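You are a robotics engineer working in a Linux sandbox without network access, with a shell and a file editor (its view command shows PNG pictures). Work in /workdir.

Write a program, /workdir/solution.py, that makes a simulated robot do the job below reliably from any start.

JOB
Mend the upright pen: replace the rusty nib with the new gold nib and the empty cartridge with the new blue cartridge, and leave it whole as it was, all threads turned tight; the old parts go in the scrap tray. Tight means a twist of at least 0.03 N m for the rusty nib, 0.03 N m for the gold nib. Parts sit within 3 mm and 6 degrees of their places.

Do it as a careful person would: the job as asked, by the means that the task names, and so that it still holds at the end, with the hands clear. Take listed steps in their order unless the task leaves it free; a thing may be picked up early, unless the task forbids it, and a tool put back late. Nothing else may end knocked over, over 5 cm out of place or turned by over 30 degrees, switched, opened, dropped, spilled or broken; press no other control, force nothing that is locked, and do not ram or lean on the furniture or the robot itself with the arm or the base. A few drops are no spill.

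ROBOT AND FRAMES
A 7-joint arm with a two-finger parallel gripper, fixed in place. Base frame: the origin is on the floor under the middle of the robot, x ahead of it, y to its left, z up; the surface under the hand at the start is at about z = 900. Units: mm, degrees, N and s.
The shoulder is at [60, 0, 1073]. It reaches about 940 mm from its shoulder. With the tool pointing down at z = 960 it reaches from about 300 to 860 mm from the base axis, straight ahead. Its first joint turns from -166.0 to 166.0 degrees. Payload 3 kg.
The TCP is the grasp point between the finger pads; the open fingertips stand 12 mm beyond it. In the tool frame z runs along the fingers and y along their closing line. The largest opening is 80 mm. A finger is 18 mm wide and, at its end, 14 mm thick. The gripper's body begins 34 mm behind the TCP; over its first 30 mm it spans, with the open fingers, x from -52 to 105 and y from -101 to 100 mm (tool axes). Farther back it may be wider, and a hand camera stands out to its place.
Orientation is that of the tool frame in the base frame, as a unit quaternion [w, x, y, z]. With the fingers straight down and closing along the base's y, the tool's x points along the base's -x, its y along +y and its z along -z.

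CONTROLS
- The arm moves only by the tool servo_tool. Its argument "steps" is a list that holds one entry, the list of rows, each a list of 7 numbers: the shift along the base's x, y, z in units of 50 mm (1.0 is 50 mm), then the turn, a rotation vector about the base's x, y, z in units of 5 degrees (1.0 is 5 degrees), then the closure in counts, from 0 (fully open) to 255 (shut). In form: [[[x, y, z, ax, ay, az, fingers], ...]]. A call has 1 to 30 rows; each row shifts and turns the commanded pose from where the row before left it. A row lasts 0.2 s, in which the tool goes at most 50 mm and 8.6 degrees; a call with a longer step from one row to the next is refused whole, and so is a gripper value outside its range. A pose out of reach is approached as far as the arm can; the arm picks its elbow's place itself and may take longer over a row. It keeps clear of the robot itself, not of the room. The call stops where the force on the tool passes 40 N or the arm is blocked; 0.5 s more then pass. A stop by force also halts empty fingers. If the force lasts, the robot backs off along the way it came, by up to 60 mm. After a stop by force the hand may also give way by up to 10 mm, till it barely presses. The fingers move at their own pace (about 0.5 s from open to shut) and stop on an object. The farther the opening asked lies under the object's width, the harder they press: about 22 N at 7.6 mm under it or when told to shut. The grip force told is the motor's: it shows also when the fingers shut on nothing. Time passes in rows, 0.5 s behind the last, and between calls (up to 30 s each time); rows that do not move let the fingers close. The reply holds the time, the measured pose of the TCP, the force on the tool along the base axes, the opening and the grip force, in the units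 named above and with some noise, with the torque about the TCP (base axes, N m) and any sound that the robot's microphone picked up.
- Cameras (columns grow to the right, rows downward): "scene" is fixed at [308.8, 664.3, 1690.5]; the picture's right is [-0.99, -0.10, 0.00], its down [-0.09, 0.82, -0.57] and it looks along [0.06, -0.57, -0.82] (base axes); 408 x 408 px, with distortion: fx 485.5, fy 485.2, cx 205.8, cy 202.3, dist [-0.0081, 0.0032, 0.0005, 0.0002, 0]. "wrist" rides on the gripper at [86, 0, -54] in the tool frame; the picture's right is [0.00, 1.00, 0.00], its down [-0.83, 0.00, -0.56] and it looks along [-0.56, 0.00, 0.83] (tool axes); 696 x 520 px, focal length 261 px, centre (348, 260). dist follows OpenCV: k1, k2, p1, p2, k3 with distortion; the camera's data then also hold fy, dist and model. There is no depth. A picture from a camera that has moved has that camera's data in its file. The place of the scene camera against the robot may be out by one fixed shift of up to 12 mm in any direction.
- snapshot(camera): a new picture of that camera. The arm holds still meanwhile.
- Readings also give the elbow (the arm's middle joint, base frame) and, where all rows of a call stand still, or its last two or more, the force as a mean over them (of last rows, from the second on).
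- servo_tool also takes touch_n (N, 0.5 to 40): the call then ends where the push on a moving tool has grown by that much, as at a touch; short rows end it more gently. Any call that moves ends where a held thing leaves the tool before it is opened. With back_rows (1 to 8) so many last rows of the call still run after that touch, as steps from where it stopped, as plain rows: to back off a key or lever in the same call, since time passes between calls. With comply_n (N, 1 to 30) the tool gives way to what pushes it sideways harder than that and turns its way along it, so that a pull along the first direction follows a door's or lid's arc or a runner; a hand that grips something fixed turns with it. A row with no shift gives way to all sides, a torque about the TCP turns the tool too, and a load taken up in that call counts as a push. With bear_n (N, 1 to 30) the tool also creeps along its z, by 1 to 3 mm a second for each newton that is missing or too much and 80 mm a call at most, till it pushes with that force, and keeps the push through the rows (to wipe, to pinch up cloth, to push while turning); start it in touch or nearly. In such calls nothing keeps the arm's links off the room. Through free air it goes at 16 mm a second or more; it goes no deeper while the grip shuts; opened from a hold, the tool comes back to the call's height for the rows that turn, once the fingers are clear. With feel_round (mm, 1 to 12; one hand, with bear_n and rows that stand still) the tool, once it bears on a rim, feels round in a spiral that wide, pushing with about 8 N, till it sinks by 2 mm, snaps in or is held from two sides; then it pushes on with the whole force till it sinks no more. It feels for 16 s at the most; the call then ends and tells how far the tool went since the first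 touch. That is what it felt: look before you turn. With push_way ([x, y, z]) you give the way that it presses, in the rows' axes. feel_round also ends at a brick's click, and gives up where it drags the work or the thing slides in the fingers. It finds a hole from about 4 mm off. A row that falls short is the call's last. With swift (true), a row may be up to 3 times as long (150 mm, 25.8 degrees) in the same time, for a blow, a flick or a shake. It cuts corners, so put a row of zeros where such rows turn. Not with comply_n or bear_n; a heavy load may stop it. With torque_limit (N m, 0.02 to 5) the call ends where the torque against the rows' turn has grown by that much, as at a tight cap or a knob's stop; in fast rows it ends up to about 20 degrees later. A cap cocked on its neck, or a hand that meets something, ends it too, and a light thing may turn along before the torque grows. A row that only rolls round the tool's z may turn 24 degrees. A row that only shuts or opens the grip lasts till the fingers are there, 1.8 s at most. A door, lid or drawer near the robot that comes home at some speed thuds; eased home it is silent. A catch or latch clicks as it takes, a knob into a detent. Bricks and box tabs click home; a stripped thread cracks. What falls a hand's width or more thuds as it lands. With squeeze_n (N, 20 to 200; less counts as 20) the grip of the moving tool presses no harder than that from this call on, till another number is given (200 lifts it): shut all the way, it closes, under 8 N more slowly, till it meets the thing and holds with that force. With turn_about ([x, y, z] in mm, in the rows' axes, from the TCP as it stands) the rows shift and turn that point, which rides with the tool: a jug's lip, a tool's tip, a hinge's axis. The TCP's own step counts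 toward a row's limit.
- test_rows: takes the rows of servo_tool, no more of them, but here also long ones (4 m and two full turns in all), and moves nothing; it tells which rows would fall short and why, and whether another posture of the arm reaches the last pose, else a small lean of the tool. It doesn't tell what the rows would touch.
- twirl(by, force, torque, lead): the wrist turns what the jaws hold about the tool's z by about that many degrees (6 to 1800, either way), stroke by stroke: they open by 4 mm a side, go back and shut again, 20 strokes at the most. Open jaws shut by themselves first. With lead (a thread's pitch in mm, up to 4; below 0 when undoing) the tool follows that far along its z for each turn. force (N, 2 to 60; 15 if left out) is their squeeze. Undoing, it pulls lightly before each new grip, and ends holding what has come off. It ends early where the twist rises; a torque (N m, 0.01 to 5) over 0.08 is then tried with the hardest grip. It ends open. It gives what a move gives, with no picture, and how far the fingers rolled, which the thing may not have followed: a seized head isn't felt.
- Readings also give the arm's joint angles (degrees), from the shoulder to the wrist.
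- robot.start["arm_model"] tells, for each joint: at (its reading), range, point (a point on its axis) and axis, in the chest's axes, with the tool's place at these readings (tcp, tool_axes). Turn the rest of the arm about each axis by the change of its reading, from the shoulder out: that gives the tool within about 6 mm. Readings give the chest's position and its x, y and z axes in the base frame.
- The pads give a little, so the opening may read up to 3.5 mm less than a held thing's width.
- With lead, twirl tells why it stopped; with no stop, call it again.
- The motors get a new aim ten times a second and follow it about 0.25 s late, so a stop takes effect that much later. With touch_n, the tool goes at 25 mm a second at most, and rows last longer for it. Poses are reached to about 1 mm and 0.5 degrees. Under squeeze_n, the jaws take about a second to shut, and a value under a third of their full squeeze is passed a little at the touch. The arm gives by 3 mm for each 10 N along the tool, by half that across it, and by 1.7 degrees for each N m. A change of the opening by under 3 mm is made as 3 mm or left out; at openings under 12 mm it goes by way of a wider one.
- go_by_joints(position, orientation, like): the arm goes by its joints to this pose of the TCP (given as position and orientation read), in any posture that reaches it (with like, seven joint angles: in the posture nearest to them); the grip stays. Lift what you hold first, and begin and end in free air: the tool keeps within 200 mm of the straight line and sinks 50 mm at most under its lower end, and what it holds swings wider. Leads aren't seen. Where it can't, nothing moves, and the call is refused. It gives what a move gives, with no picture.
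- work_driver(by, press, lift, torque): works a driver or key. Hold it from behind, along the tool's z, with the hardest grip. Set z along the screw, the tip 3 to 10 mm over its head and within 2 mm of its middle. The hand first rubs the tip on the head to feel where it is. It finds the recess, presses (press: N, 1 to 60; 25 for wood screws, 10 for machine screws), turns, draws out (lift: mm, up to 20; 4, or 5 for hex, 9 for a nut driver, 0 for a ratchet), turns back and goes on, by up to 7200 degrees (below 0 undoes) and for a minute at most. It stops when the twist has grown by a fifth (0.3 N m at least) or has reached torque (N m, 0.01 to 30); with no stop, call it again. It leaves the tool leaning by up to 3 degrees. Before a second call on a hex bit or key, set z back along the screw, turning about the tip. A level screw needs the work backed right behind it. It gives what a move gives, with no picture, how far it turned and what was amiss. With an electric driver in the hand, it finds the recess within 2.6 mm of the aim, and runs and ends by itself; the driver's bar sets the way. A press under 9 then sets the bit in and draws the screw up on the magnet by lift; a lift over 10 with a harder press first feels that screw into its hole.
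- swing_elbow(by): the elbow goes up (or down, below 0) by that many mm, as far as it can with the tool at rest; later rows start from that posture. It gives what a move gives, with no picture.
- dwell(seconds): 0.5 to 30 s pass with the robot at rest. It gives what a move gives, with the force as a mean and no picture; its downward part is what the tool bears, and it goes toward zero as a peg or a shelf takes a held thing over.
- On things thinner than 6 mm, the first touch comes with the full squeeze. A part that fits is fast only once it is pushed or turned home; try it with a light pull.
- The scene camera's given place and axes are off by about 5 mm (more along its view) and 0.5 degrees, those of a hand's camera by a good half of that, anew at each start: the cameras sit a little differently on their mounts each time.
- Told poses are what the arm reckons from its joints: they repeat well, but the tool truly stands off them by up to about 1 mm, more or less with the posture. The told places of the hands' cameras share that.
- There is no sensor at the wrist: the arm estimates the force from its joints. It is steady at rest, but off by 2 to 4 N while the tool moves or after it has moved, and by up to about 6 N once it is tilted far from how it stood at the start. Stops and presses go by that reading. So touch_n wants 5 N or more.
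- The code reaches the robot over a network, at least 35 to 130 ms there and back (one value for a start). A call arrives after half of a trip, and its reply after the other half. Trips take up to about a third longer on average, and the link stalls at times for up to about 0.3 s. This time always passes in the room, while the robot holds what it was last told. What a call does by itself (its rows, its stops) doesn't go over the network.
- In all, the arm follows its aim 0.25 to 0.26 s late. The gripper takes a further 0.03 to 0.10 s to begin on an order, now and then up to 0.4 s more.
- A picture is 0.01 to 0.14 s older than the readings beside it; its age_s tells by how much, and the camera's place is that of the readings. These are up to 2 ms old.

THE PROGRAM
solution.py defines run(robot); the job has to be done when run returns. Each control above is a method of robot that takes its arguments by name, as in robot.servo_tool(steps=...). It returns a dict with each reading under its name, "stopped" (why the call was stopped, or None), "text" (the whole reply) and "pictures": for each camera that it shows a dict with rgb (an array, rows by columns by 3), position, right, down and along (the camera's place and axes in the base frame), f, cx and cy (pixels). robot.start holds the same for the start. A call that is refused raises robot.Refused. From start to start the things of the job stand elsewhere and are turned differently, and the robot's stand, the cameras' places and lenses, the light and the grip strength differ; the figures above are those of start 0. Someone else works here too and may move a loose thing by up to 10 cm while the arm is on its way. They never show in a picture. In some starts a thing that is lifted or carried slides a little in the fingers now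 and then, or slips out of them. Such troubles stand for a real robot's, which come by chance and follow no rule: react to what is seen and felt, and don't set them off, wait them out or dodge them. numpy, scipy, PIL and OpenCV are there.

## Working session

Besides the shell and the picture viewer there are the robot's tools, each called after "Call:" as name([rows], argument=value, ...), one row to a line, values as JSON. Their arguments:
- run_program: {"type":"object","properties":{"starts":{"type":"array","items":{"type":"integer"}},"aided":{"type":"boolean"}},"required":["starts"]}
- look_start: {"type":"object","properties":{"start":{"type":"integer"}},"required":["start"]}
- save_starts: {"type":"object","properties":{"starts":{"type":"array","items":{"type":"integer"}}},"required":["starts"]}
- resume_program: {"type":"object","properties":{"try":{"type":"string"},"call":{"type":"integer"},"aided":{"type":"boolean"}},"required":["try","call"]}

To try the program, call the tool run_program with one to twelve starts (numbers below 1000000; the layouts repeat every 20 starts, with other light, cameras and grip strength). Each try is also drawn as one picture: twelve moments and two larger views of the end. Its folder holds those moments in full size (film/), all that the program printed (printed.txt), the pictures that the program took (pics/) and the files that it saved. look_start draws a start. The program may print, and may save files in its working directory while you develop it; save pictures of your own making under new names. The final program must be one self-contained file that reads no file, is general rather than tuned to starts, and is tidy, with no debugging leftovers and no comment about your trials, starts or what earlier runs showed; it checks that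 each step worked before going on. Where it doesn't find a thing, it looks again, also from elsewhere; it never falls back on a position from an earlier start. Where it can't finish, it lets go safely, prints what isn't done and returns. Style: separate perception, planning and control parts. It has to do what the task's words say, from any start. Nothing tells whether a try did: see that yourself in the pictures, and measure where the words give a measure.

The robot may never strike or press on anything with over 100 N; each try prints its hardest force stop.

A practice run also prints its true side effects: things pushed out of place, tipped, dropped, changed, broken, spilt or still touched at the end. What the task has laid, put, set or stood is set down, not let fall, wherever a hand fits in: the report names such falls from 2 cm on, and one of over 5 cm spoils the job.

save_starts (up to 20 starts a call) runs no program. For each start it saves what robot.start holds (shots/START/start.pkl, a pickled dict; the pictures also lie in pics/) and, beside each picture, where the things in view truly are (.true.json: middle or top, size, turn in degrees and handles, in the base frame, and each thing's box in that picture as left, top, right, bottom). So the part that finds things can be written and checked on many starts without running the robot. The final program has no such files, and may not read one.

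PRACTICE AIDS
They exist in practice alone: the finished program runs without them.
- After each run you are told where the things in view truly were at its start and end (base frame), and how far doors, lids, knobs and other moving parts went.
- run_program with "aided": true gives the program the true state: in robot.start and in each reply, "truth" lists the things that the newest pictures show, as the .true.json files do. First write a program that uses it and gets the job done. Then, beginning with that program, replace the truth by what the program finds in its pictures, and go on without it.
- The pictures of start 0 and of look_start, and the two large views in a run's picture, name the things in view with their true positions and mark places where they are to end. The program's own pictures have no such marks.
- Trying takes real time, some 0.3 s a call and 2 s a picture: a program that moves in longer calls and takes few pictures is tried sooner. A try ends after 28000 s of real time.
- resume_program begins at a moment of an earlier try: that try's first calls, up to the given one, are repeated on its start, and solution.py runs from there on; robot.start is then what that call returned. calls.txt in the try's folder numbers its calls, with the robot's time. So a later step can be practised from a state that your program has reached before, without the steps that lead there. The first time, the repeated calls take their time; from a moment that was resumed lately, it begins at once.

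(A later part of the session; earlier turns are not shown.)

Call:
run_program(starts=[2005,3000,3010,3011,3012,3013,3014,3015,3016,3017,3018,3019])

```text
start 2005: the program ran to its end; ended at 598 s after 336 calls; force stops 0; side effects: none; picture: runs/069_start2005/film.png
truly, at the start (base frame, mm): blue cartridge middle [341.0, 334.0, 941.0], turned -90.0 degrees; gold nib middle [342.0, 379.0, 957.0], turned -90.0 degrees; pen cap middle [469.0, 210.0, 1017.0], turned -90.0 degrees; scrap tray top [470.0, 60.0, 904.0], turned -90.0 degrees; pen barrel middle [470.0, 210.0, 943.0], turned -90.0 degrees; spares block middle [341.0, 334.0, 915.0], turned -90.0 degrees; scrap tray middle [470.0, 60.0, 909.0], turned -90.0 degrees; blank jotter middle [650.0, 295.0, 903.0], turned -94.0 degrees; blank jotter middle [650.0, 400.0, 903.0], turned -87.0 degrees
truly, at the end (base frame, mm): pen cap middle [468.0, 210.0, 1017.0], turned -97.0 degrees; rusty nib middle [466.0, 78.0, 910.0], turned -127.0 degrees; empty cartridge middle [474.0, 36.0, 908.0], turned -139.0 degrees; scrap tray top [470.0, 60.0, 904.0], turned -90.0 degrees; pen barrel middle [470.0, 210.0, 943.0], turned -72.0 degrees; scrap tray middle [470.0, 60.0, 909.0], turned -90.0 degrees; spares block middle [341.0, 334.0, 915.0], turned -90.0 degrees; blank jotter middle [650.0, 295.0, 903.0], turned -94.0 degrees; blank jotter middle [650.0, 400.0, 903.0], turned -87.0 degrees; hot foil press ram middle [855.0, 80.0, 1086.0], slid to -0.0 (shut 0.0, open 36.0); blank jotter middle [650.0, -85.0, 903.0], turned -91.0 degrees; hot foil press power switch middle [870.0, 270.0, 986.0], turned to -45.0 degrees (shut -45.0, open 45.0); hot foil press die middle [855.0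, 80.0, 969.0], slid to -0.0 (shut 0.0, open 18.0)
truly, parts that move: maker bench drawer one slides from 0 (shut) to 331 (open) mm: 0 at the start, 0 to 0 on the way, 0 at the end; hot foil press power switch turns from -45 (shut) to 45 (open) degrees: -45 at the start, -45 to -45 on the way, -45 at the end; hot foil press die slides from 0 (shut) to 18 (open) mm: -0 at the start, -0 to -0 on the way, -0 at the end; hot foil press table slides from 0 (shut) to 130 (open) mm: 0 at the start, 0 to 0 on the way, 0 at the end; hot foil press ram slides from 0 (shut) to 36 (open) mm: -0 at the start, -0 to -0 on the way, -0 at the end; maker bench drawer two slides from 0 (shut) to 331 (open) mm: 0 at the start, 0 to 0 on the way, 0 at the end
The pen is mended.

start 3000: the program ran to its end; ended at 581 s after 325 calls; force stops 0; side effects: none; picture: runs/069_start3000/film.png
truly, at the start (base frame, mm): blue cartridge middle [434.0, 422.0, 941.0], turned -104.0 degrees; gold nib middle [445.0, 466.0, 957.0], turned -104.0 degrees; pen cap middle [419.0, 260.0, 1017.0], turned -90.0 degrees; scrap tray top [420.0, 110.0, 904.0], turned -90.0 degrees; hot foil press lever middle [793.0, 23.0, 1222.0], turned to -0.0 degrees (shut 0.0, open 65.0); scrap tray middle [420.0, 110.0, 909.0], turned -90.0 degrees; hot foil press ram middle [805.0, 130.0, 1086.0], slid to -0.0 (shut 0.0, open 36.0); blank jotter middle [600.0, -35.0, 903.0], turned -91.0 degrees; pen barrel middle [420.0, 260.0, 943.0], turned -90.0 degrees; hot foil press die middle [805.0, 130.0, 969.0], slid to -0.0 (shut 0.0, open 18.0); padded envelope middle [575.0, -195.0, 903.0], turned -88.0 degrees; hot foil press table middle [798.0, 130.0, 921.0], slid to 0.0 (shut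 0.0, open 130.0); padded envelope middle [675.0, -195.0, 903.0], turned -87.0 degrees
truly, at the end (base frame, mm): pen cap middle [418.0, 260.0, 1017.0], turned -98.0 degrees; rusty nib middle [430.0, 144.0, 910.0], turned 50.0 degrees; empty cartridge middle [423.0, 87.0, 908.0], turned -140.0 degrees; scrap tray top [420.0, 110.0, 904.0], turned -90.0 degrees; pen barrel middle [420.0, 260.0, 943.0], turned -112.0 degrees; spares block middle [433.0, 421.0, 915.0], turned -105.0 degrees; scrap tray middle [420.0, 110.0, 909.0], turned -90.0 degrees; blank jotter middle [600.0, 345.0, 903.0], turned -94.0 degrees; blank jotter middle [600.0, 450.0, 903.0], turned -87.0 degrees; maker bench drawer one middle [447.0, 235.0, 750.0], slid to 0.0 (shut 0.0, open 331.0); hot foil press ram middle [805.0, 130.0, 1086.0], slid to -0.0 (shut 0.0, open 36.0); blank jotter middle [600.0, -35.0, 903.0], turned -91.0 degrees; hot foil press die middle [805.0, 130.0, 969.0], slid to -0.0 (shut 0.0, open 18.0)
truly, parts that move: hot foil press lever turns from 0 (shut) to 65 (open) degrees: -0 at the start, -0 to -0 on the way, -0 at the end; hot foil press ram slides from 0 (shut) to 36 (open) mm: -0 at the start, -0 to -0 on the way, -0 at the end; hot foil press die slides from 0 (shut) to 18 (open) mm: -0 at the start, -0 to -0 on the way, -0 at the end; hot foil press table slides from 0 (shut) to 130 (open) mm: 0 at the start, 0 to 0 on the way, 0 at the end; maker bench drawer one slides from 0 (shut) to 331 (open) mm: 0 at the start, 0 to 0 on the way, 0 at the end; hot foil press power switch turns from -45 (shut) to 45 (open) degrees: -45 at the start, -45 to -45 on the way, -45 at the end; maker bench drawer two slides from 0 (shut) to 331 (open) mm: 0 at the start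, 0 to 0 on the way, 0 at the end
The pen is mended.

start 3010: the program ran to its end; ended at 594 s after 342 calls; force stops 0; side effects: none; picture: runs/069_start3010/film.png
truly, at the start (base frame, mm): blue cartridge middle [337.0, 473.0, 941.0], turned -119.0 degrees; gold nib middle [359.0, 513.0, 957.0], turned -119.0 degrees; pen cap middle [419.0, 310.0, 1017.0], turned -90.0 degrees; scrap tray top [420.0, 160.0, 904.0], turned -90.0 degrees; pen barrel middle [420.0, 310.0, 943.0], turned -90.0 degrees; spares block middle [337.0, 473.0, 915.0], turned -119.0 degrees; scrap tray middle [420.0, 160.0, 909.0], turned -90.0 degrees; blank jotter middle [600.0, 395.0, 903.0], turned -94.0 degrees
truly, at the end (base frame, mm): pen cap middle [418.0, 310.0, 1017.0], turned -90.0 degrees; rusty nib middle [424.0, 182.0, 910.0], turned 49.0 degrees; empty cartridge middle [423.0, 136.0, 908.0], turned -141.0 degrees; scrap tray top [420.0, 160.0, 904.0], turned -90.0 degrees; pen barrel middle [420.0, 310.0, 943.0], turned -113.0 degrees; scrap tray middle [420.0, 160.0, 909.0], turned -90.0 degrees; spares block middle [337.0, 473.0, 915.0], turned -119.0 degrees; blank jotter middle [600.0, 395.0, 903.0], turned -94.0 degrees; blank jotter middle [600.0, 500.0, 903.0], turned -87.0 degrees; hot foil press ram middle [805.0, 180.0, 1086.0], slid to -0.0 (shut 0.0, open 36.0); blank jotter middle [600.0, 15.0, 903.0], turned -91.0 degrees; hot foil press power switch middle [820.0, 370.0, 986.0], turned to -45.0 degrees (shut -45.0, open 45.0); hot foil press die middle [805.0, 180.0, 969.0], slid to -0.0 (shut 0.0, open 18.0); hot foil press lever middle [793.0, 73.0, 1222.0], turned to -0.0 degrees (shut 0.0, open 65.0)
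truly, parts that move: maker bench drawer one slides from 0 (shut) to 331 (open) mm: 0 at the start, 0 to 0 on the way, 0 at the end; hot foil press ram slides from 0 (shut) to 36 (open) mm: -0 at the start, -0 to -0 on the way, -0 at the end; hot foil press power switch turns from -45 (shut) to 45 (open) degrees: -45 at the start, -45 to -45 on the way, -45 at the end; hot foil press die slides from 0 (shut) to 18 (open) mm: -0 at the start, -0 to -0 on the way, -0 at the end; hot foil press table slides from 0 (shut) to 130 (open) mm: 0 at the start, 0 to 0 on the way, 0 at the end; maker bench drawer two slides from 0 (shut) to 331 (open) mm: 0 at the start, 0 to 0 on the way, 0 at the end; hot foil press lever turns from 0 (shut) to 65 (open) degrees: -0 at the start, -0 to -0 on the way, -0 at the end
The pen is mended.

start 3011: the program ran to its end; ended at 186 s after 108 calls; force stops 0; side effects: pen nib old is still touched; picture: runs/069_start3011/film.png
truly, at the start (base frame, mm): blue cartridge middle [439.0, 445.0, 941.0], turned -79.0 degrees; gold nib middle [431.0, 489.0, 957.0], turned -79.0 degrees; pen cap middle [519.0, 310.0, 1017.0], turned -90.0 degrees; spares block middle [439.0, 445.0, 915.0], turned -79.0 degrees
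truly, at the end (base frame, mm): blue cartridge middle [439.0, 445.0, 941.0], turned -79.0 degrees; gold nib middle [430.0, 489.0, 957.0], turned -79.0 degrees; pen cap middle [446.0, 401.0, 955.0], turned -96.0 degrees; rusty nib middle [351.0, 196.0, 1229.0], turned 80.0 degrees; empty cartridge middle [520.0, 309.0, 962.0], turned -69.0 degrees; scrap tray top [520.0, 160.0, 904.0], turned -90.0 degrees; pen barrel middle [520.0, 309.0, 943.0], turned -69.0 degrees; scrap tray middle [520.0, 160.0, 909.0], turned -90.0 degrees; spares block middle [440.0, 445.0, 915.0], turned -79.0 degrees
truly, parts that move: maker bench drawer one slides from 0 (shut) to 331 (open) mm: 0 at the start, 0 to 0 on the way, 0 at the end; hot foil press ram slides from 0 (shut) to 36 (open) mm: -0 at the start, -0 to -0 on the way, -0 at the end; hot foil press power switch turns from -45 (shut) to 45 (open) degrees: -45 at the start, -45 to -45 on the way, -45 at the end; hot foil press die slides from 0 (shut) to 18 (open) mm: -0 at the start, -0 to -0 on the way, -0 at the end; hot foil press table slides from 0 (shut) to 130 (open) mm: 0 at the start, 0 to 0 on the way, 0 at the end
Stopped: it found no way there; nothing moved. Not done: scrapping the rusty nib, scrapping the empty cartridge, fitting the blue cartridge, screwing the gold nib tight, putting the cap on.
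The rusty nib could not be laid down: it found no way there; nothing moved.

start 3012: the program ran to its end; ended at 178 s after 106 calls; force stops 0; side effects: pen nib old is still touched; picture: runs/069_start3012/film.png
truly, at the start (base frame, mm): blue cartridge middle [113.0, 657.0, 941.0], turned -44.0 degrees; gold nib middle [80.0, 688.0, 957.0], turned -44.0 degrees; pen cap middle [148.0, 515.0, 1017.0], turned -45.0 degrees; scrap tray top [255.0, 410.0, 904.0], turned -45.0 degrees; pen barrel middle [149.0, 516.0, 943.0], turned -45.0 degrees; scrap tray middle [255.0, 410.0, 909.0], turned -45.0 degrees
truly, at the end (base frame, mm): blue cartridge middle [112.0, 656.0, 941.0], turned -45.0 degrees; gold nib middle [81.0, 688.0, 957.0], turned -45.0 degrees; pen cap middle [143.0, 624.0, 955.0], turned -90.0 degrees; rusty nib middle [121.0, 345.0, 1229.0], turned 123.0 degrees; empty cartridge middle [149.0, 516.0, 962.0], turned -45.0 degrees; scrap tray top [255.0, 410.0, 904.0], turned -45.0 degrees; pen barrel middle [148.0, 516.0, 943.0], turned -45.0 degrees; scrap tray middle [255.0, 410.0, 909.0], turned -45.0 degrees; spares block middle [112.0, 656.0, 915.0], turned -45.0 degrees
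truly, parts that move: maker bench drawer one slides from 0 (shut) to 331 (open) mm: 0 at the start, 0 to 0 on the way, 0 at the end; hot foil press power switch turns from -45 (shut) to 45 (open) degrees: -45 at the start, -45 to -45 on the way, -45 at the end; hot foil press die slides from 0 (shut) to 18 (open) mm: -0 at the start, -0 to -0 on the way, -0 at the end; hot foil press table slides from 0 (shut) to 130 (open) mm: 0 at the start, 0 to 0 on the way, 0 at the end; hot foil press ram slides from 0 (shut) to 36 (open) mm: -0 at the start, -0 to -0 on the way, -0 at the end; maker bench drawer two slides from 0 (shut) to 331 (open) mm: 0 at the start, 0 to 0 on the way, 0 at the end
Stopped: it found no way there; nothing moved. Not done: scrapping the rusty nib, scrapping the empty cartridge, fitting the blue cartridge, screwing the gold nib tight, putting the cap on.
The rusty nib could not be laid down: it found no way there; nothing moved.

start 3013: the program ran to its end; ended at 711 s after 390 calls; force stops 0; side effects: none; picture: runs/069_start3013/film.png
truly, at the start (base frame, mm): blue cartridge middle [271.0, 224.0, 941.0], turned -87.0 degrees; gold nib middle [268.0, 269.0, 957.0], turned -87.0 degrees; pen cap middle [369.0, 210.0, 1017.0], turned -90.0 degrees; scrap tray top [370.0, 60.0, 904.0], turned -90.0 degrees
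truly, at the end (base frame, mm): pen cap middle [368.0, 210.0, 1017.0], turned -93.0 degrees; rusty nib middle [361.0, 80.0, 910.0], turned -135.0 degrees; empty cartridge middle [373.0, 35.0, 908.0], turned -137.0 degrees; scrap tray top [370.0, 60.0, 904.0], turned -90.0 degrees; pen barrel middle [370.0, 210.0, 943.0], turned 125.0 degrees; spares block middle [270.0, 224.0, 915.0], turned -87.0 degrees; scrap tray middle [370.0, 60.0, 909.0], turned -90.0 degrees; blank jotter middle [550.0, 295.0, 903.0], turned -94.0 degrees; blank jotter middle [550.0, 400.0, 903.0], turned -87.0 degrees; hot foil press ram middle [755.0, 80.0, 1086.0], slid to -0.0 (shut 0.0, open 36.0); blank jotter middle [550.0, -85.0, 903.0], turned -91.0 degrees; hot foil press power switch middle [770.0, 270.0, 986.0], turned to -45.0 degrees (shut -45.0, open 45.0); hot foil press die middle [755.0, 80.0, 969.0], slid to -0.0 (shut 0.0, open 18.0)
truly, parts that move: hot foil press ram slides from 0 (shut) to 36 (open) mm: -0 at the start, -0 to -0 on the way, -0 at the end; hot foil press lever turns from 0 (shut) to 65 (open) degrees: -0 at the start, -0 to -0 on the way, -0 at the end; hot foil press power switch turns from -45 (shut) to 45 (open) degrees: -45 at the start, -45 to -45 on the way, -45 at the end; hot foil press die slides from 0 (shut) to 18 (open) mm: -0 at the start, -0 to -0 on the way, -0 at the end; hot foil press table slides from 0 (shut) to 130 (open) mm: 0 at the start, 0 to 0 on the way, 0 at the end; maker bench drawer one slides from 0 (shut) to 331 (open) mm: 0 at the start, 0 to 0 on the way, 0 at the end; maker bench drawer two slides from 0 (shut) to 331 (open) mm: 0 at the start, 0 to 0 on the way, 0 at the end
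The pen is mended.

start 3014: the program ran to its end; ended at 191 s after 111 calls; force stops 0; side effects: pen nib old is still touched; picture: runs/069_start3014/film.png
truly, at the start (base frame, mm): blue cartridge middle [106.0, 493.0, 941.0], turned -72.0 degrees; gold nib middle [91.0, 536.0, 957.0], turned -72.0 degrees; pen cap middle [218.0, 515.0, 1017.0], turned -45.0 degrees; scrap tray top [325.0, 410.0, 904.0], turned -45.0 degrees; scrap tray middle [325.0, 410.0, 909.0], turned -45.0 degrees
truly, at the end (base frame, mm): blue cartridge middle [106.0, 493.0, 941.0], turned -72.0 degrees; gold nib middle [91.0, 536.0, 957.0], turned -72.0 degrees; pen cap middle [119.0, 450.0, 955.0], turned -88.0 degrees; rusty nib middle [162.0, 334.0, 1229.0], turned 120.0 degrees; empty cartridge middle [219.0, 517.0, 962.0], turned -35.0 degrees; scrap tray top [325.0, 410.0, 904.0], turned -45.0 degrees; pen barrel middle [219.0, 516.0, 943.0], turned -44.0 degrees; spares block middle [106.0, 493.0, 915.0], turned -72.0 degrees; scrap tray middle [325.0, 410.0, 909.0], turned -45.0 degrees
truly, parts that move: maker bench drawer one slides from 0 (shut) to 331 (open) mm: 0 at the start, 0 to 0 on the way, 0 at the end; hot foil press ram slides from 0 (shut) to 36 (open) mm: -0 at the start, -0 to -0 on the way, -0 at the end; hot foil press power switch turns from -45 (shut) to 45 (open) degrees: -45 at the start, -45 to -45 on the way, -45 at the end; hot foil press die slides from 0 (shut) to 18 (open) mm: -0 at the start, -0 to -0 on the way, -0 at the end; hot foil press table slides from 0 (shut) to 130 (open) mm: 0 at the start, 0 to 0 on the way, 0 at the end; maker bench drawer two slides from 0 (shut) to 331 (open) mm: 0 at the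 start, 0 to 0 on the way, 0 at the end; hot foil press lever turns from 0 (shut) to 65 (open) degrees: -0 at the start, -0 to -0 on the way, -0 at the end
Stopped: it found no way there; nothing moved. Not done: scrapping the rusty nib, scrapping the empty cartridge, fitting the blue cartridge, screwing the gold nib tight, putting the cap on.
The rusty nib could not be laid down: it found no way there; nothing moved.

start 3015: the program ran to its end; ended at 623 s after 344 calls; force stops 1, the hardest at 64 N; side effects: none; picture: runs/069_start3015/film.png
truly, at the start (base frame, mm): blue cartridge middle [105.0, 603.0, 941.0], turned -73.0 degrees; gold nib middle [92.0, 646.0, 957.0], turned -73.0 degrees; pen cap middle [218.0, 445.0, 1017.0], turned -45.0 degrees; scrap tray top [325.0, 339.0, 904.0], turned -45.0 degrees; pen barrel middle [219.0, 445.0, 943.0], turned -45.0 degrees; spares block middle [105.0, 603.0, 915.0], turned -73.0 degrees; scrap tray middle [325.0, 339.0, 909.0], turned -45.0 degrees; blank jotter middle [286.0, 633.0, 903.0], turned -49.0 degrees; blank jotter middle [212.0, 707.0, 903.0], turned -42.0 degrees
truly, at the end (base frame, mm): pen cap middle [218.0, 445.0, 1017.0], turned -59.0 degrees; rusty nib middle [311.0, 349.0, 910.0], turned -81.0 degrees; empty cartridge middle [346.0, 327.0, 908.0], turned -95.0 degrees; scrap tray top [325.0, 339.0, 904.0], turned -45.0 degrees; pen barrel middle [219.0, 446.0, 943.0], turned 20.0 degrees; scrap tray middle [325.0, 339.0, 909.0], turned -45.0 degrees; spares block middle [105.0, 602.0, 915.0], turned -74.0 degrees; blank jotter middle [286.0, 633.0, 903.0], turned -49.0 degrees; blank jotter middle [212.0, 707.0, 903.0], turned -42.0 degrees;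 maker bench drawer one middle [256.0, 447.0, 750.0], slid to 0.0 (shut 0.0, open 331.0); hot foil press ram middle [583.0, 626.0, 1086.0], slid to -0.0 (shut 0.0, open 36.0); blank jotter middle [555.0, 364.0, 903.0], turned -46.0 degrees; hot foil press die middle [583.0, 626.0, 969.0], slid to -0.0 (shut 0.0, open 18.0)
truly, parts that move: maker bench drawer one slides from 0 (shut) to 331 (open) mm: 0 at the start, 0 to 0 on the way, 0 at the end; hot foil press ram slides from 0 (shut) to 36 (open) mm: -0 at the start, -0 to -0 on the way, -0 at the end; hot foil press power switch turns from -45 (shut) to 45 (open) degrees: -45 at the start, -45 to -45 on the way, -45 at the end; hot foil press table slides from 0 (shut) to 130 (open) mm: 0 at the start, 0 to 0 on the way, 0 at the end; hot foil press die slides from 0 (shut) to 18 (open) mm: -0 at the start, -0 to -0 on the way, -0 at the end; maker bench drawer two slides from 0 (shut) to 331 (open) mm: 0 at the start, 0 to 0 on the way, 0 at the end
The pen is mended.

start 3016: the program ran to its end; ended at 669 s after 364 calls; force stops 0; side effects: none; picture: runs/069_start3016/film.png
truly, at the start (base frame, mm): blue cartridge middle [281.0, 330.0, 941.0], turned -77.0 degrees; gold nib middle [270.0, 374.0, 957.0], turned -77.0 degrees; pen cap middle [369.0, 310.0, 1017.0], turned -90.0 degrees; scrap tray top [370.0, 160.0, 904.0], turned -90.0 degrees; pen barrel middle [370.0, 310.0, 943.0], turned -90.0 degrees; spares block middle [281.0, 330.0, 915.0], turned -77.0 degrees; scrap tray middle [370.0, 160.0, 909.0], turned -90.0 degrees; blank jotter middle [550.0, 395.0, 903.0], turned -94.0 degrees
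truly, at the end (base frame, mm): pen cap middle [369.0, 310.0, 1017.0], turned -91.0 degrees; rusty nib middle [371.0, 180.0, 910.0], turned -134.0 degrees; empty cartridge middle [374.0, 136.0, 908.0], turned -138.0 degrees; scrap tray top [370.0, 160.0, 904.0], turned -90.0 degrees; pen barrel middle [370.0, 310.0, 943.0], turned 150.0 degrees; spares block middle [281.0, 331.0, 915.0], turned -77.0 degrees; scrap tray middle [370.0, 160.0, 909.0], turned -90.0 degrees; blank jotter middle [550.0, 395.0, 903.0], turned -94.0 degrees; blank jotter middle [550.0, 500.0, 903.0], turned -87.0 degrees; hot foil press ram middle [755.0, 180.0, 1086.0], slid to -0.0 (shut 0.0, open 36.0); blank jotter middle [550.0, 15.0, 903.0], turned -91.0 degrees; hot foil press power switch middle [770.0, 370.0, 986.0], turned to -45.0 degrees (shut -45.0, open 45.0); hot foil press die middle [755.0, 180.0, 969.0], slid to -0.0 (shut 0.0, open 18.0)
truly, parts that move: maker bench drawer one slides from 0 (shut) to 331 (open) mm: 0 at the start, 0 to 0 on the way, 0 at the end; hot foil press ram slides from 0 (shut) to 36 (open) mm: -0 at the start, -0 to -0 on the way, -0 at the end; hot foil press die slides from 0 (shut) to 18 (open) mm: -0 at the start, -0 to -0 on the way, -0 at the end; hot foil press table slides from 0 (shut) to 130 (open) mm: 0 at the start, 0 to 0 on the way, 0 at the end; hot foil press power switch turns from -45 (shut) to 45 (open) degrees: -45 at the start, -45 to -45 on the way, -45 at the end; maker bench drawer two slides from 0 (shut) to 331 (open) mm: 0 at the start, 0 to 0 on the way, 0 at the end
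The pen is mended.

start 3017: the program ran to its end; ended at 571 s after 320 calls; force stops 0; side effects: none; picture: runs/069_start3017/film.png
truly, at the start (base frame, mm): blue cartridge middle [350.0, 369.0, 941.0], turned -98.0 degrees; gold nib middle [356.0, 414.0, 957.0], turned -98.0 degrees; pen cap middle [419.0, 210.0, 1017.0], turned -90.0 degrees; scrap tray top [420.0, 60.0, 904.0], turned -90.0 degrees; hot foil press lever middle [793.0, -27.0, 1222.0], turned to -0.0 degrees (shut 0.0, open 65.0); blank jotter middle [600.0, -85.0, 903.0], turned -91.0 degrees; padded envelope middle [575.0, -245.0, 903.0], turned -88.0 degrees; scrap tray middle [420.0, 60.0, 909.0], turned -90.0 degrees; padded envelope middle [675.0, -245.0, 903.0], turned -87.0 degrees; hot foil press ram middle [805.0, 80.0, 1086.0], slid to -0.0 (shut 0.0, open 36.0); pen barrel middle [420.0, 210.0, 943.0], turned -90.0 degrees; wax melter power switch middle [833.0, -247.0, 976.0], turned to -45.0 degrees (shut -45.0, open 45.0); hot foil press die middle [805.0, 80.0, 969.0], slid to -0.0 (shut 0.0, open 18.0)
truly, at the end (base frame, mm): pen cap middle [418.0, 210.0, 1017.0], turned -97.0 degrees; rusty nib middle [421.0, 82.0, 910.0], turned -146.0 degrees; empty cartridge middle [422.0, 36.0, 908.0], turned -138.0 degrees; scrap tray top [420.0, 60.0, 904.0], turned -90.0 degrees; pen barrel middle [420.0, 210.0, 943.0], turned -115.0 degrees; scrap tray middle [420.0, 60.0, 909.0], turned -90.0 degrees; spares block middle [350.0, 369.0, 915.0], turned -98.0 degrees; blank jotter middle [600.0, 295.0, 903.0], turned -94.0 degrees; blank jotter middle [600.0, 400.0, 903.0], turned -87.0 degrees; maker bench drawer one middle [447.0, 185.0, 750.0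], slid to 0.0 (shut 0.0, open 331.0); hot foil press ram middle [805.0, 80.0, 1086.0], slid to -0.0 (shut 0.0, open 36.0); blank jotter middle [600.0, -85.0, 903.0], turned -91.0 degrees; hot foil press power switch middle [820.0, 270.0, 986.0], turned to -45.0 degrees (shut -45.0, open 45.0); hot foil press die middle [805.0, 80.0, 969.0], slid to -0.0 (shut 0.0, open 18.0)
truly, parts that move: hot foil press lever turns from 0 (shut) to 65 (open) degrees: -0 at the start, -0 to -0 on the way, -0 at the end; hot foil press ram slides from 0 (shut) to 36 (open) mm: -0 at the start, -0 to -0 on the way, -0 at the end; wax melter power switch turns from -45 (shut) to 45 (open) degrees: -45 at the start, -45 to -45 on the way, -45 at the end; hot foil press die slides from 0 (shut) to 18 (open) mm: -0 at the start, -0 to -0 on the way, -0 at the end; maker bench drawer one slides from 0 (shut) to 331 (open) mm: 0 at the start, 0 to 0 on the way, 0 at the end; hot foil press power switch turns from -45 (shut) to 45 (open) degrees: -45 at the start, -45 to -45 on the way, -45 at the end; hot foil press table slides from 0 (shut) to 130 (open) mm: 0 at the start, 0 to 0 on the way, 0 at the end; maker bench drawer two slides from 0 (shut) to 331 (open) mm: 0 at the start, 0 to 0 on the way, 0 at the end
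The pen is mended.

start 3018: the program ran to its end; ended at 522 s after 338 calls; force stops 0; side effects: none; picture: runs/069_start3018/film.png
truly, at the start (base frame, mm): blue cartridge middle [383.0, 484.0, 941.0], turned -86.0 degrees; gold nib middle [380.0, 529.0, 957.0], turned -86.0 degrees; pen cap middle [369.0, 310.0, 1017.0], turned -90.0 degrees; scrap tray top [370.0, 160.0, 904.0], turned -90.0 degrees; spares block middle [383.0, 484.0, 915.0], turned -86.0 degrees; pen barrel middle [370.0, 310.0, 943.0], turned -90.0 degrees
truly, at the end (base frame, mm): blue cartridge middle [370.0, 311.0, 962.0], turned -79.0 degrees; gold nib middle [353.0, 151.0, 910.0], turned 38.0 degrees; pen cap middle [386.0, 439.0, 955.0], turned -104.0 degrees; rusty nib middle [372.0, 169.0, 910.0], turned -150.0 degrees; empty cartridge middle [365.0, 126.0, 908.0], turned 48.0 degrees; scrap tray top [370.0, 161.0, 904.0], turned -90.0 degrees; scrap tray middle [370.0, 161.0, 909.0], turned -90.0 degrees; pen barrel middle [370.0, 310.0, 943.0], turned -92.0 degrees; blank jotter middle [550.0, 15.0, 903.0], turned -91.0 degrees; blank jotter middle [550.0, 395.0, 903.0], turned -94.0 degrees; spares block middle [383.0, 484.0, 915.0], turned -86.0 degrees; hot foil press ram middle [755.0, 180.0, 1086.0], slid to -0.0 (shut 0.0, open 36.0); hot foil press lever middle [743.0, 73.0, 1222.0], turned to -0.0 degrees (shut 0.0, open 65.0); padded envelope middle [525.0, -145.0, 903.0], turned -88.0 degrees; hot foil press die middle [755.0, 180.0, 969.0], slid to -0.0 (shut 0.0, open 18.0); hot foil press table middle [748.0, 180.0, 921.0], slid to 0.0 (shut 0.0, open 130.0)
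truly, parts that move: maker bench drawer one slides from 0 (shut) to 331 (open) mm: 0 at the start, 0 to 0 on the way, 0 at the end; hot foil press ram slides from 0 (shut) to 36 (open) mm: -0 at the start, -0 to -0 on the way, -0 at the end; hot foil press die slides from 0 (shut) to 18 (open) mm: -0 at the start, -0 to -0 on the way, -0 at the end; hot foil press table slides from 0 (shut) to 130 (open) mm: 0 at the start, 0 to 0 on the way, 0 at the end; hot foil press power switch turns from -45 (shut) to 45 (open) degrees: -45 at the start, -45 to -45 on the way, -45 at the end; hot foil press lever turns from 0 (shut) to 65 (open) degrees: -0 at the start, -0 to -0 on the way, -0 at the end
Stopped: the gold nib does not go onto the pen. Not done: screwing the gold nib tight, putting the cap on.
The gold nib was laid into the scrap tray.

start 3019: the program ran to its end; ended at 622 s after 347 calls; force stops 0; side effects: none; picture: runs/069_start3019/film.png
truly, at the start (base frame, mm): blue cartridge middle [387.0, 485.0, 941.0], turned -93.0 degrees; gold nib middle [389.0, 530.0, 957.0], turned -93.0 degrees; pen cap middle [369.0, 310.0, 1017.0], turned -90.0 degrees; scrap tray top [370.0, 160.0, 904.0], turned -90.0 degrees; spares block middle [387.0, 485.0, 915.0], turned -93.0 degrees; pen barrel middle [370.0, 310.0, 943.0], turned -90.0 degrees
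truly, at the end (base frame, mm): pen cap middle [369.0, 310.0, 1017.0], turned -98.0 degrees; rusty nib middle [375.0, 186.0, 910.0], turned 36.0 degrees; empty cartridge middle [374.0, 137.0, 908.0], turned -138.0 degrees; scrap tray top [370.0, 160.0, 904.0], turned -90.0 degrees; pen barrel middle [370.0, 310.0, 943.0], turned -129.0 degrees; scrap tray middle [370.0, 160.0, 909.0], turned -90.0 degrees; spares block middle [387.0, 486.0, 915.0], turned -93.0 degrees; blank jotter middle [550.0, 395.0, 903.0], turned -94.0 degrees; blank jotter middle [550.0, 500.0, 903.0], turned -87.0 degrees; hot foil press ram middle [755.0, 180.0, 1086.0], slid to -0.0 (shut 0.0, open 36.0); blank jotter middle [550.0, 15.0, 903.0], turned -91.0 degrees; hot foil press power switch middle [770.0, 370.0, 986.0], turned to -45.0 degrees (shut -45.0, open 45.0); hot foil press die middle [755.0, 180.0, 969.0], slid to -0.0 (shut 0.0, open 18.0); hot foil press lever middle [743.0, 73.0, 1222.0], turned to -0.0 degrees (shut 0.0, open 65.0)
truly, parts that move: maker bench drawer one slides from 0 (shut) to 331 (open) mm: 0 at the start, 0 to 0 on the way, 0 at the end; hot foil press ram slides from 0 (shut) to 36 (open) mm: -0 at the start, -0 to -0 on the way, -0 at the end; hot foil press die slides from 0 (shut) to 18 (open) mm: -0 at the start, -0 to -0 on the way, -0 at the end; hot foil press table slides from 0 (shut) to 130 (open) mm: 0 at the start, 0 to 0 on the way, 0 at the end; hot foil press power switch turns from -45 (shut) to 45 (open) degrees: -45 at the start, -45 to -45 on the way, -45 at the end; hot foil press lever turns from 0 (shut) to 65 (open) degrees: -0 at the start, -0 to -0 on the way, -0 at the end
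The pen is mended.
```

```bash
cd /workdir; python3 dev/sumry.py 069; for s in 3011 3012 3014; do echo == $s; grep -n 'ELBOW' runs/069_start$s/trace.txt | cut -c1-190 | head -4;  tail -14 runs/069_start$s/trace.txt | cut -c1-210; done
```

```text
2005 OK | strokes 5 pulls 1 1 tries 1/0f 2 1 1 | tw 45 45 2! | feet 49 59 34 49 | trued 1 press 3 refind 0 trays 0 miss 0 pop snap elbow 268 resets 2 t 597
3000 OK | strokes 5 pulls 1 1 tries 1/0f 1 3 1 | tw 45 45 2! | feet 48 58 31 47 | trued 0 press 2 refind 0 trays 0 miss 0 pop snap elbow 263 resets 1 t 580
3010 OK | strokes 5 pulls 1 1 tries 1/1f 1 3 1 | tw 45 45 2! | feet 49 58 31 49 | trued 0 press 2 refind 0 trays 0 miss 0 pop snap elbow 285 resets 1 t 594
3011 Stopped: it found no way there; nothing moved. Not done: scr / The rusty nib could not be laid down: it found no way there; | strokes 5 pulls 1 0 tries 1/0f 0 0 0 | tw  | feet 49 | trued 0 press -2 refind 0 trays -4 miss 0 pop elbow 270 resets 0 t 185
3012 Stopped: it found no way there; nothing moved. Not done: scr / The rusty nib could not be laid down: it found no way there; | strokes 5 pulls 1 0 tries 1/1f 0 0 0 | tw  | feet 51 | trued 0 press -2 refind 0 trays -4 miss 0 pop elbow 289 resets 0 t 178
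3013 OK | strokes 5 pulls 1 1 tries 1/0f 1 3 1 | tw 45 45 45 29! 45 2! | feet 55 59 31 48 | trued 1 press 2 refind 0 trays 0 miss 0 pop snap elbow 185 resets 4 t 710
3014 Stopped: it found no way there; nothing moved. Not done: scr / The rusty nib could not be laid down: it found no way there; | strokes 5 pulls 1 0 tries 1/0f 0 0 0 | tw  | feet 49 | trued 0 press -2 refind 0 trays -4 miss 0 pop elbow 288 resets 0 t 191
3015 OK | strokes 6 pulls 1 1 tries 1/0f 1 1 1 | tw 45 11! | feet 50 59 33 50 | trued 1 press 2 refind 0 trays 0 miss 0 pop snap elbow 177 resets 1 t 623
3016 OK | strokes 5 pulls 1 1 tries 1/0f 1 1 1 | tw 45 45 45 45 27! 2! | feet 49 60 32 60 | trued 1 press 2 refind 0 trays 0 miss 0 pop snap elbow 174 resets 1 t 668
3017 OK | strokes 5 pulls 1 1 tries 1/0f 1 1 1 | tw 45 45 11! | feet 50 60 34 50 | trued 0 press 2 refind 0 trays 0 miss 0 pop snap elbow 255 resets 1 t 570
3018 Stopped: the gold nib does not go onto the pen. Not done: sc / The gold nib was laid into the scrap tray. | strokes 5 pulls 1 1 tries 1/1f 1 21 0 | tw  | feet 50 59 35 35 35 | trued 0 press -1 refind 0 trays 1 miss 0 pop elbow 129 resets 0 t 521
3019 OK | strokes 5 pulls 1 1 tries 1/0f 1 1 1 | tw 45 36! 45 2! | feet 51 61 34 50 | trued 1 press 2 refind 0 trays 0 miss 0 pop snap elbow 166 resets 0 t 622
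== 3011
4:    #2 servo t 4.1 [351.0, 193.2, 1230.3] F [-0.7, 0.0, 1.1] w 80.0 ELBOW -98 [63, -40, -20, 129, -13, 89, 47]
143:        #79 servo t 145.0 [527.8, 318.9, 1010.2] F [-3.2, -2.3, 4.5] w 12.2 ELBOW -88 [-22, 22, 63, 111, -22, 68, -159]
145:          #80 servo t 146.5 [520.2, 309.4, 1010.3] F [0.4, -0.3, 3.9] w 12.2 ELBOW -66 [-33, 14, 70, 121, -16, 54, -164]
147:          #81 servo t 147.7 [520.0, 309.2, 1009.8] F [0.1, -0.61, 1.93] w 26.2 ELBOW -66 [-33, 13, 70, 121, -16, 54, -164]
        > lift rusty nib
          #97 servo t 177.2 [519.8, 309.6, 1063.3] F [-0.5, -1.0, 1.2] w 12.2 ELBOW -215 [-44, 50, 97, 113, -50, 80, -141]
        > lay_in_tray
          > measure_tray
            #98 servo t 178.0 [519.6, 309.8, 1063.1] F [-0.42, -1.0, 1.3] w 12.2 ELBOW -215 [-44, 50, 97, 113, -50, 80, -141]
            #99 servo t 179.3 [519.7, 308.9, 1159.0] F [0.4, -1.7, 0.9] w 12.2 ELBOW -197 [-44, 47, 104, 104, -45, 90, -144]
            #101 servo t 181.8 [350.3, 194.9, 1228.6] F [0.0, 0.8, 0.9] w 12.2 ELBOW -256 [-71, 62, 138, 127, -37, 104, -134]
> stand_clear
  > lay_in_tray
    > measure_tray
      #102 servo t 182.5 [350.7, 195.4, 1228.5] F [-0.19, 0.49, 0.82] w 12.2 ELBOW -256 [-71, 62, 138, 127, -37, 104, -134]
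      #103 servo t 183.7 [350.9, 196.0, 1158.8] F [0.6, -0.6, 0.9] w 12.2 ELBOW -270 [-74, 65, 134, 137, -41, 97, -133]
      #105 servo t 184.9 [350.3, 195.3, 1228.7] F [-0.6, -0.1, 0.6] w 12.2 ELBOW -254 [-72, 61, 138, 127, -36, 104, -134]
  #106 servo t 185.7 [350.6, 195.3, 1229.2] F [-0.29, -0.36, 0.95] w 12.2 ELBOW -254 [-72, 61, 138, 126, -36, 104, -134]
== 3012
152:        #84 servo t 152.9 [148.7, 522.7, 1010.7] F [1.4, -12.1, 2.9] w 11.7 ELBOW -65 [10, 13, 73, 120, -15, 62, -162]
162:        #90 servo t 165.4 [148.7, 524.7, 1010.4] F [1.3, -1.6, 1.4] w 12.3 ELBOW -247 [3, 61, 96, 117, -59, 87, -134]
163:        #91 servo t 166.4 [149.2, 524.9, 1013.8] F [1.8, -0.5, -0.5] w 12.3 ELBOW -247 [3, 61, 97, 117, -59, 87, -134]
165:          #92 servo t 167.8 [149.6, 515.9, 1014.5] F [1.0, -0.3, 0.3] w 12.3 ELBOW -262 [-1, 63, 99, 122, -62, 83, -133]
        > lift rusty nib
          #95 servo t 170.2 [149.6, 515.8, 1063.3] F [2.0, -1.2, -1.0] w 12.3 ELBOW -254 [-1, 61, 104, 119, -58, 87, -134]
        > lay_in_tray
          > measure_tray
            #96 servo t 170.9 [149.4, 515.8, 1063.1] F [1.94, -1.19, -1.05] w 12.3 ELBOW -254 [-1, 61, 104, 119, -58, 87, -134]
            #97 servo t 172.2 [149.0, 515.7, 1158.6] F [0.5, 0.4, -0.6] w 12.3 ELBOW -232 [0, 57, 111, 109, -51, 96, -137]
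            #99 servo t 174.4 [120.3, 344.5, 1229.4] F [0.7, 0.3, 0.3] w 12.3 ELBOW -272 [-19, 66, 138, 126, -40, 108, -129]
> stand_clear
  > lay_in_tray
    > measure_tray
      #100 servo t 175.3 [120.3, 345.0, 1229.3] F [0.79, 0.21, 0.32] w 12.3 ELBOW -271 [-19, 66, 138, 126, -40, 108, -129]
      #101 servo t 176.4 [120.5, 344.7, 1159.3] F [1.7, 0.0, 1.4] w 12.3 ELBOW -289 [-22, 71, 133, 136, -45, 102, -128]
      #103 servo t 177.6 [120.7, 344.3, 1229.4] F [0.5, -0.1, -1.0] w 12.3 ELBOW -272 [-19, 67, 138, 126, -40, 108, -129]
  #104 servo t 178.4 [120.6, 344.3, 1229.1] F [0.79, -0.13, -0.94] w 12.3 ELBOW -272 [-19, 67, 138, 126, -40, 108, -129]
== 3014
4:    #2 servo t 3.4 [171.1, 331.9, 1230.1] F [1.8, -0.5, -0.6] w 80.2 ELBOW 152 [26, -45, 29, 129, 20, 92, 49]
67:          #34 servo t 62.2 [119.0, 449.4, 1114.7] F [1.12, 0.78, -0.54] w 16.3 ELBOW 61 [48, -21, 30, 131, 11, 67, 15]
69:          #36 servo t 65.8 [118.5, 449.7, 1114.8] F [0.72, 0.2, -0.17] w 16.3 ELBOW 97 [34, -25, 42, 130, 17, 69, 90]
75:          #38 servo t 68.7 [118.7, 449.6, 988.0] F [1.0, 0.2, 0.9] w 16.3 ELBOW 64 [31, -14, 50, 142, 15, 48, 93]
        > lift rusty nib
          #100 servo t 182.2 [218.5, 515.2, 1064.0] F [0.8, -0.6, -2.3] w 12.2 ELBOW -248 [-6, 61, 102, 116, -58, 87, -136]
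        > lay_in_tray
          > measure_tray
            #101 servo t 183.0 [218.4, 515.2, 1063.8] F [0.81, -0.67, -1.9] w 12.2 ELBOW -248 [-6, 61, 102, 116, -58, 87, -136]
            #102 servo t 184.5 [217.8, 515.3, 1159.8] F [1.3, -0.7, -1.9] w 12.2 ELBOW -226 [-4, 56, 109, 106, -52, 96, -138]
            #104 servo t 187.0 [162.9, 334.1, 1229.2] F [1.1, 0.3, -0.5] w 12.2 ELBOW -271 [-27, 66, 138, 126, -40, 108, -130]
> stand_clear
  > lay_in_tray
    > measure_tray
      #105 servo t 187.9 [162.8, 334.6, 1229.1] F [0.85, 0.19, -0.38] w 12.2 ELBOW -271 [-27, 66, 138, 126, -40, 108, -130]
      #106 servo t 189.1 [162.4, 334.7, 1159.6] F [0.1, 0.3, 0.8] w 12.2 ELBOW -288 [-29, 71, 133, 136, -45, 102, -128]
      #108 servo t 190.4 [162.6, 333.9, 1229.2] F [0.4, 0.3, -2.2] w 12.2 ELBOW -271 [-26, 66, 138, 126, -40, 108, -130]
  #109 servo t 191.4 [162.7, 334.0, 1228.7] F [0.5, 0.35, -1.92] w 12.2 ELBOW -272 [-26, 66, 138, 126, -40, 108, -130]
```

```bash
cd /workdir; sed -n '/^> screw_new/,$p' runs/069_start3018/trace.txt | grep -v 'servo.*w 1[12]\.[0-9]$' | cut -c1-170 | head -90; echo; grep -n -B12 -A8 'force on the tool passed\|passed 40\|stopped in row.*[0-9][0-9] N' runs/069_start3015/trace.txt | cut -c1-170 | head -50
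```

```text
> screw_new_nib
  > stand_pen -45.17
    > measure_barrel -45.17
      #186 servo t 326.5 [370.6, 308.4, 1064.1] F [-0.19, 2.34, -3.3] w 0.0
      #187 snap [370.6, 308.4, 1064.1] 
      #188 servo t 330.0 [370.7, 308.4, 1064.0] F [0.85, 1.21, -0.02] w 0.0 ELBOW 74 [7, -22, 35, 139, 15, 60, 78]
      #189 snap [370.7, 308.4, 1064.0] 
      < fit_rods Fit[[371.0, 309.7, 0.0]] lean 0.8 share 0.98
      < fit_rods Fit[[371.2, 309.6, 0.0]] lean 0.0 share 0.96
  > take_from_block gold nib
    > measure_seat gold nib
      < choose_yaw -46.35
      #190 servo t 333.5 [381.0, 527.3, 1064.0] F [1.38, 1.44, -0.02] w 0.0
      #191 snap [381.0, 527.3, 1064.0] 
      #192 servo t 336.9 [380.7, 527.3, 1064.2] F [1.08, 0.9, 0.49] w 0.0
      #193 snap [380.7, 527.3, 1064.2] 
      < fit_rods Fit[[381.8, 528.2, 0.0]] lean 0.0 share 1.00
    < measure_seat [[381.8, 528.2, 0.0],-46.35]
    > grip gold nib [381.8, 528.2, 959.5] -46.35
      #194 servo t 338.2 [380.7, 527.2, 1064.2] F [1.06, 1.14, 0.35] w 26.1
      #195 servo t 339.9 [380.8, 527.5, 1011.3] F [0.15, 1.67, -1.14] w 26.1
      #196 servo t 342.7 [380.5, 527.7, 958.6] F [-0.5, 1.7, 0.6] w 26.1
      #197 servo t 343.7 [381.8, 527.8, 959.4] F [1.0, 1.0, 0.0] w 26.1
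    < grip True
  > carry gold nib <function Job.screw_new_nib.<locals>.<lambda> at 0x7f9acdde7f60>
    > lift gold nib
    > lower_onto_pen 209.83 986.00
      > measure_barrel 209.83
        #201 snap [369.5, 309.3, 1064.2] 
        #203 snap [370.2, 309.3, 1064.4] 
        < spot_foot 35.00
        < fit_rods Fit[[371.1, 309.5, 0.0]] lean 0.9 share 0.88
        < fit_rods Fit[[371.1, 309.7, 0.0]] lean 0.0 share 0.88
      > lower [371.1, 309.7, 0.0] 209.83 1006.00 986.00 7
        #207 servo t 362.9 [371.6, 310.3, 1032.3] F [0.2, 0.0, 1.0] w 12.0 stopped in row 8: the force on the tool changed by as much a
      > lower [370.0, 309.2, 0.0] 209.83 1001.80 986.00 7
        #211 servo t 367.3 [370.6, 309.9, 1032.6] F [-0.1, 0.5, -1.3] w 11.7 stopped in row 6: the force on the tool changed by as much a
      > lower [372.1, 310.3, 0.0] 209.83 1002.10 986.00 7
        #215 servo t 371.7 [372.5, 310.2, 1032.4] F [0.8, 1.6, -0.5] w 11.7 stopped in row 6: the force on the tool changed by as much a
      > lower [371.1, 308.5, 0.0] 209.83 1001.90 986.00 7
        #221 servo t 377.8 [371.6, 309.0, 1032.4] F [2.3, 1.7, -0.5] w 12.0 stopped in row 5: the force on the tool changed by as much a
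      > lower [371.1, 310.9, 0.0] 209.83 1001.90 986.00 7
        #225 servo t 382.0 [372.1, 311.1, 1032.2] F [1.2, 2.2, 1.4] w 12.0 stopped in row 5: the force on the tool changed by as much a
      > lower [372.1, 309.1, 0.0] 209.83 1001.70 986.00 7
        #229 servo t 386.1 [372.3, 309.9, 1032.5] F [2.6, 0.8, 2.2] w 12.0 stopped in row 5: the force on the tool changed by as much a
      > lower [370.0, 310.4, 0.0] 209.83 1002.00 986.00 7
        #234 servo t 391.3 [370.5, 311.0, 1032.4] F [1.5, 1.6, 0.8] w 11.7 stopped in row 6: the force on the tool changed by as much a
      > measure_barrel 209.83
        #236 snap [370.9, 308.5, 1065.1] 
        #238 snap [370.7, 308.3, 1064.9] 
        < spot_foot 35.50
        < fit_rods Fit[[371.3, 309.6, 0.0]] lean 1.3 share 0.84
        < fit_rods Fit[[371.1, 309.8, 0.0]] lean 0.0 share 0.84
      > lower [371.1, 309.8, 0.0] 209.83 1006.00 986.00 7
        #246 servo t 408.0 [371.8, 310.7, 1032.3] F [-0.6, 2.7, -0.1] w 11.7 stopped in row 8: the force on the tool changed by as much a
      > lower [369.7, 309.0, 0.0] 209.83 1001.80 986.00 7
        #250 servo t 412.2 [370.7, 309.7, 1032.3] F [-0.5, 1.6, 0.1] w 11.7 stopped in row 5: the force on the tool changed by as much a
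      > lower [372.5, 310.6, 0.0] 209.83 1001.80 986.00 7
        #258 servo t 420.2 [372.8, 311.6, 1032.5] F [2.2, 2.3, 1.1] w 12.0 stopped in row 5: the force on the tool changed by as much a
      > lower [371.1, 308.2, 0.0] 209.83 1002.00 986.00 7
        #263 servo t 425.5 [371.8, 308.6, 1032.4] F [0.7, 3.3, -0.4] w 11.7 stopped in row 5: the force on the tool changed by as much a
      > lower [371.1, 311.4, 0.0] 209.83 1001.90 986.00 7
        #267 servo t 429.8 [371.9, 311.4, 1032.4] F [1.0, 1.2, -0.3] w 11.7 stopped in row 6: the force on the tool changed by as much a
      > lower [372.4, 309.0, 0.0] 209.83 1001.90 986.00 7
        #275 servo t 438.0 [372.7, 310.2, 1032.5] F [1.0, 0.3, -0.2] w 11.7 stopped in row 6: the force on the tool changed by as much a
      > lower [369.7, 310.6, 0.0] 209.83 1002.00 986.00 7
        #280 servo t 443.4 [370.3, 311.1, 1032.4] F [2.1, 1.3, 1.7] w 11.7 stopped in row 6: the force on the tool changed by as much a
      > measure_barrel 209.83
        #282 snap [371.1, 307.6, 1064.3] 
        #284 snap [371.0, 307.8, 1064.2] 
        < spot_foot 35.00
        < fit_rods Fit[[371.6, 309.7, 0.0]] lean 0.7 share 0.89
        < fit_rods Fit[[371.5, 309.8, 0.0]] lean 0.0 share 0.89
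      > lower [371.5, 309.8, 0.0] 209.83 1006.00 986.00 7
        #288 servo t 456.5 [372.2, 310.3, 1032.0] F [2.0, 0.2, 1.9] w 11.7 stopped in row 8: the force on the tool changed by as much a
      > lower [369.4, 308.6, 0.0] 209.83 1001.50 986.00 7
        #296 servo t 464.5 [369.9, 309.0, 1032.4] F [1.4, 1.1, 0.8] w 11.7 stopped in row 5: the force on the tool changed by as much a
      > lower [373.6, 311.0, 0.0] 209.83 1001.90 986.00 7
        #304 servo t 472.8 [374.1, 311.1, 1032.6] F [0.8, 1.8, -0.1] w 11.7 stopped in row 6: the force on the tool changed by as much a
      > lower [371.5, 307.4, 0.0] 209.83 1002.10 986.00 7
        #309 servo t 478.0 [372.2, 308.3, 1032.5] F [0.3, 2.7, 1.1] w 11.7 stopped in row 5: the force on the tool changed by as much a
      > lower [371.5, 312.2, 0.0] 209.83 1002.00 986.00 7
        #317 servo t 486.0 [372.0, 312.4, 1032.4] F [-0.4, 3.6, 1.0] w 11.7 stopped in row 5: the force on the tool changed by as much a
      > lower [373.6, 308.6, 0.0] 209.83 1001.90 986.00 7
        #322 servo t 491.4 [374.6, 309.0, 1032.3] F [-0.1, 1.3, -0.1] w 11.7 stopped in row 6: the force on the tool changed by as much a
      > lower [369.4, 311.0, 0.0] 209.83 1001.80 986.00 7
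        #328 servo t 497.6 [370.1, 311.7, 1032.4] F [-0.1, 1.7, -0.2] w 11.7 stopped in row 5: the force on the tool changed by as much a
> stand_clear
  > lay_in_tray
    > measure_tray

171-          #100 servo t 182.2 [221.4, 458.0, 1010.4] F [-0.3, -3.75, 2.35] w 12.0 ELBOW 132 [-17, -25, 83, 127, 24, 66, 55]
172-        < lean 8.50
173-        #101 servo t 186.2 [220.7, 457.8, 1011.0] F [0.7, -2.8, 4.6] w 12.0
174-        #102 servo t 187.4 [220.7, 459.5, 1013.5] F [1.0, 0.3, 0.2] w 12.7
175-        > straighten
176-          #103 servo t 188.0 [220.6, 457.5, 1013.5] F [0.5, 0.6, -0.3] w 0.0 stopped in row 1: the held thing left the tool; the commande
177-        #104 servo t 189.1 [220.8, 457.9, 1021.3] F [-0.4, 0.3, -1.3] w 0.0
178-          #105 snap [220.8, 457.9, 1021.3] 
179-        < band 980.75
180-        #106 servo t 191.0 [220.5, 457.7, 1009.0] F [0.9, 0.6, -0.2] w 0.0
181-        > regrip rusty nib -250.00 1011.50
182-          #107 servo t 192.2 [220.4, 457.7, 1009.3] F [0.79, 0.54, -0.12] w 26.0
183:          #108 servo t 194.6 [229.6, 445.9, 1011.5] F [1.3, -4.2, -0.3] w 29.0 stopped in row 8: the force on the tool passed its limit at 
184-          #109 servo t 198.6 [223.0, 445.4, 1011.0] F [-0.1, -0.1, -0.2] w 26.0 ELBOW 131 [-3, -25, 70, 136, 29, 56, 51]
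185-          #110 servo t 199.6 [221.6, 445.3, 1011.9] F [0.5, -0.3, 0.9] w 26.0 ELBOW 132 [-3, -26, 70, 136, 29, 56, 51]
186-          #111 servo t 200.7 [220.2, 445.5, 1012.2] F [0.7, 0.0, 0.1] w 26.0 ELBOW 132 [-3, -26, 70, 136, 29, 56, 51]
187-          #112 servo t 202.3 [220.2, 445.5, 1012.2] F [0.61, -0.06, 0.11] w 11.4 ELBOW 132 [-3, -26, 70, 136, 29, 56, 51]
188-        > lean 7 8.50 8
189-          #113 servo t 204.3 [221.0, 458.0, 1011.7] F [-1.38, -2.4, 2.77] w 11.6 ELBOW 117 [-15, -22, 82, 128, 21, 64, 57]
190-        < lean 8.50
191-        #114 servo t 208.3 [220.7, 457.6, 1011.4] F [-1.0, -4.2, 2.3] w 11.8
```

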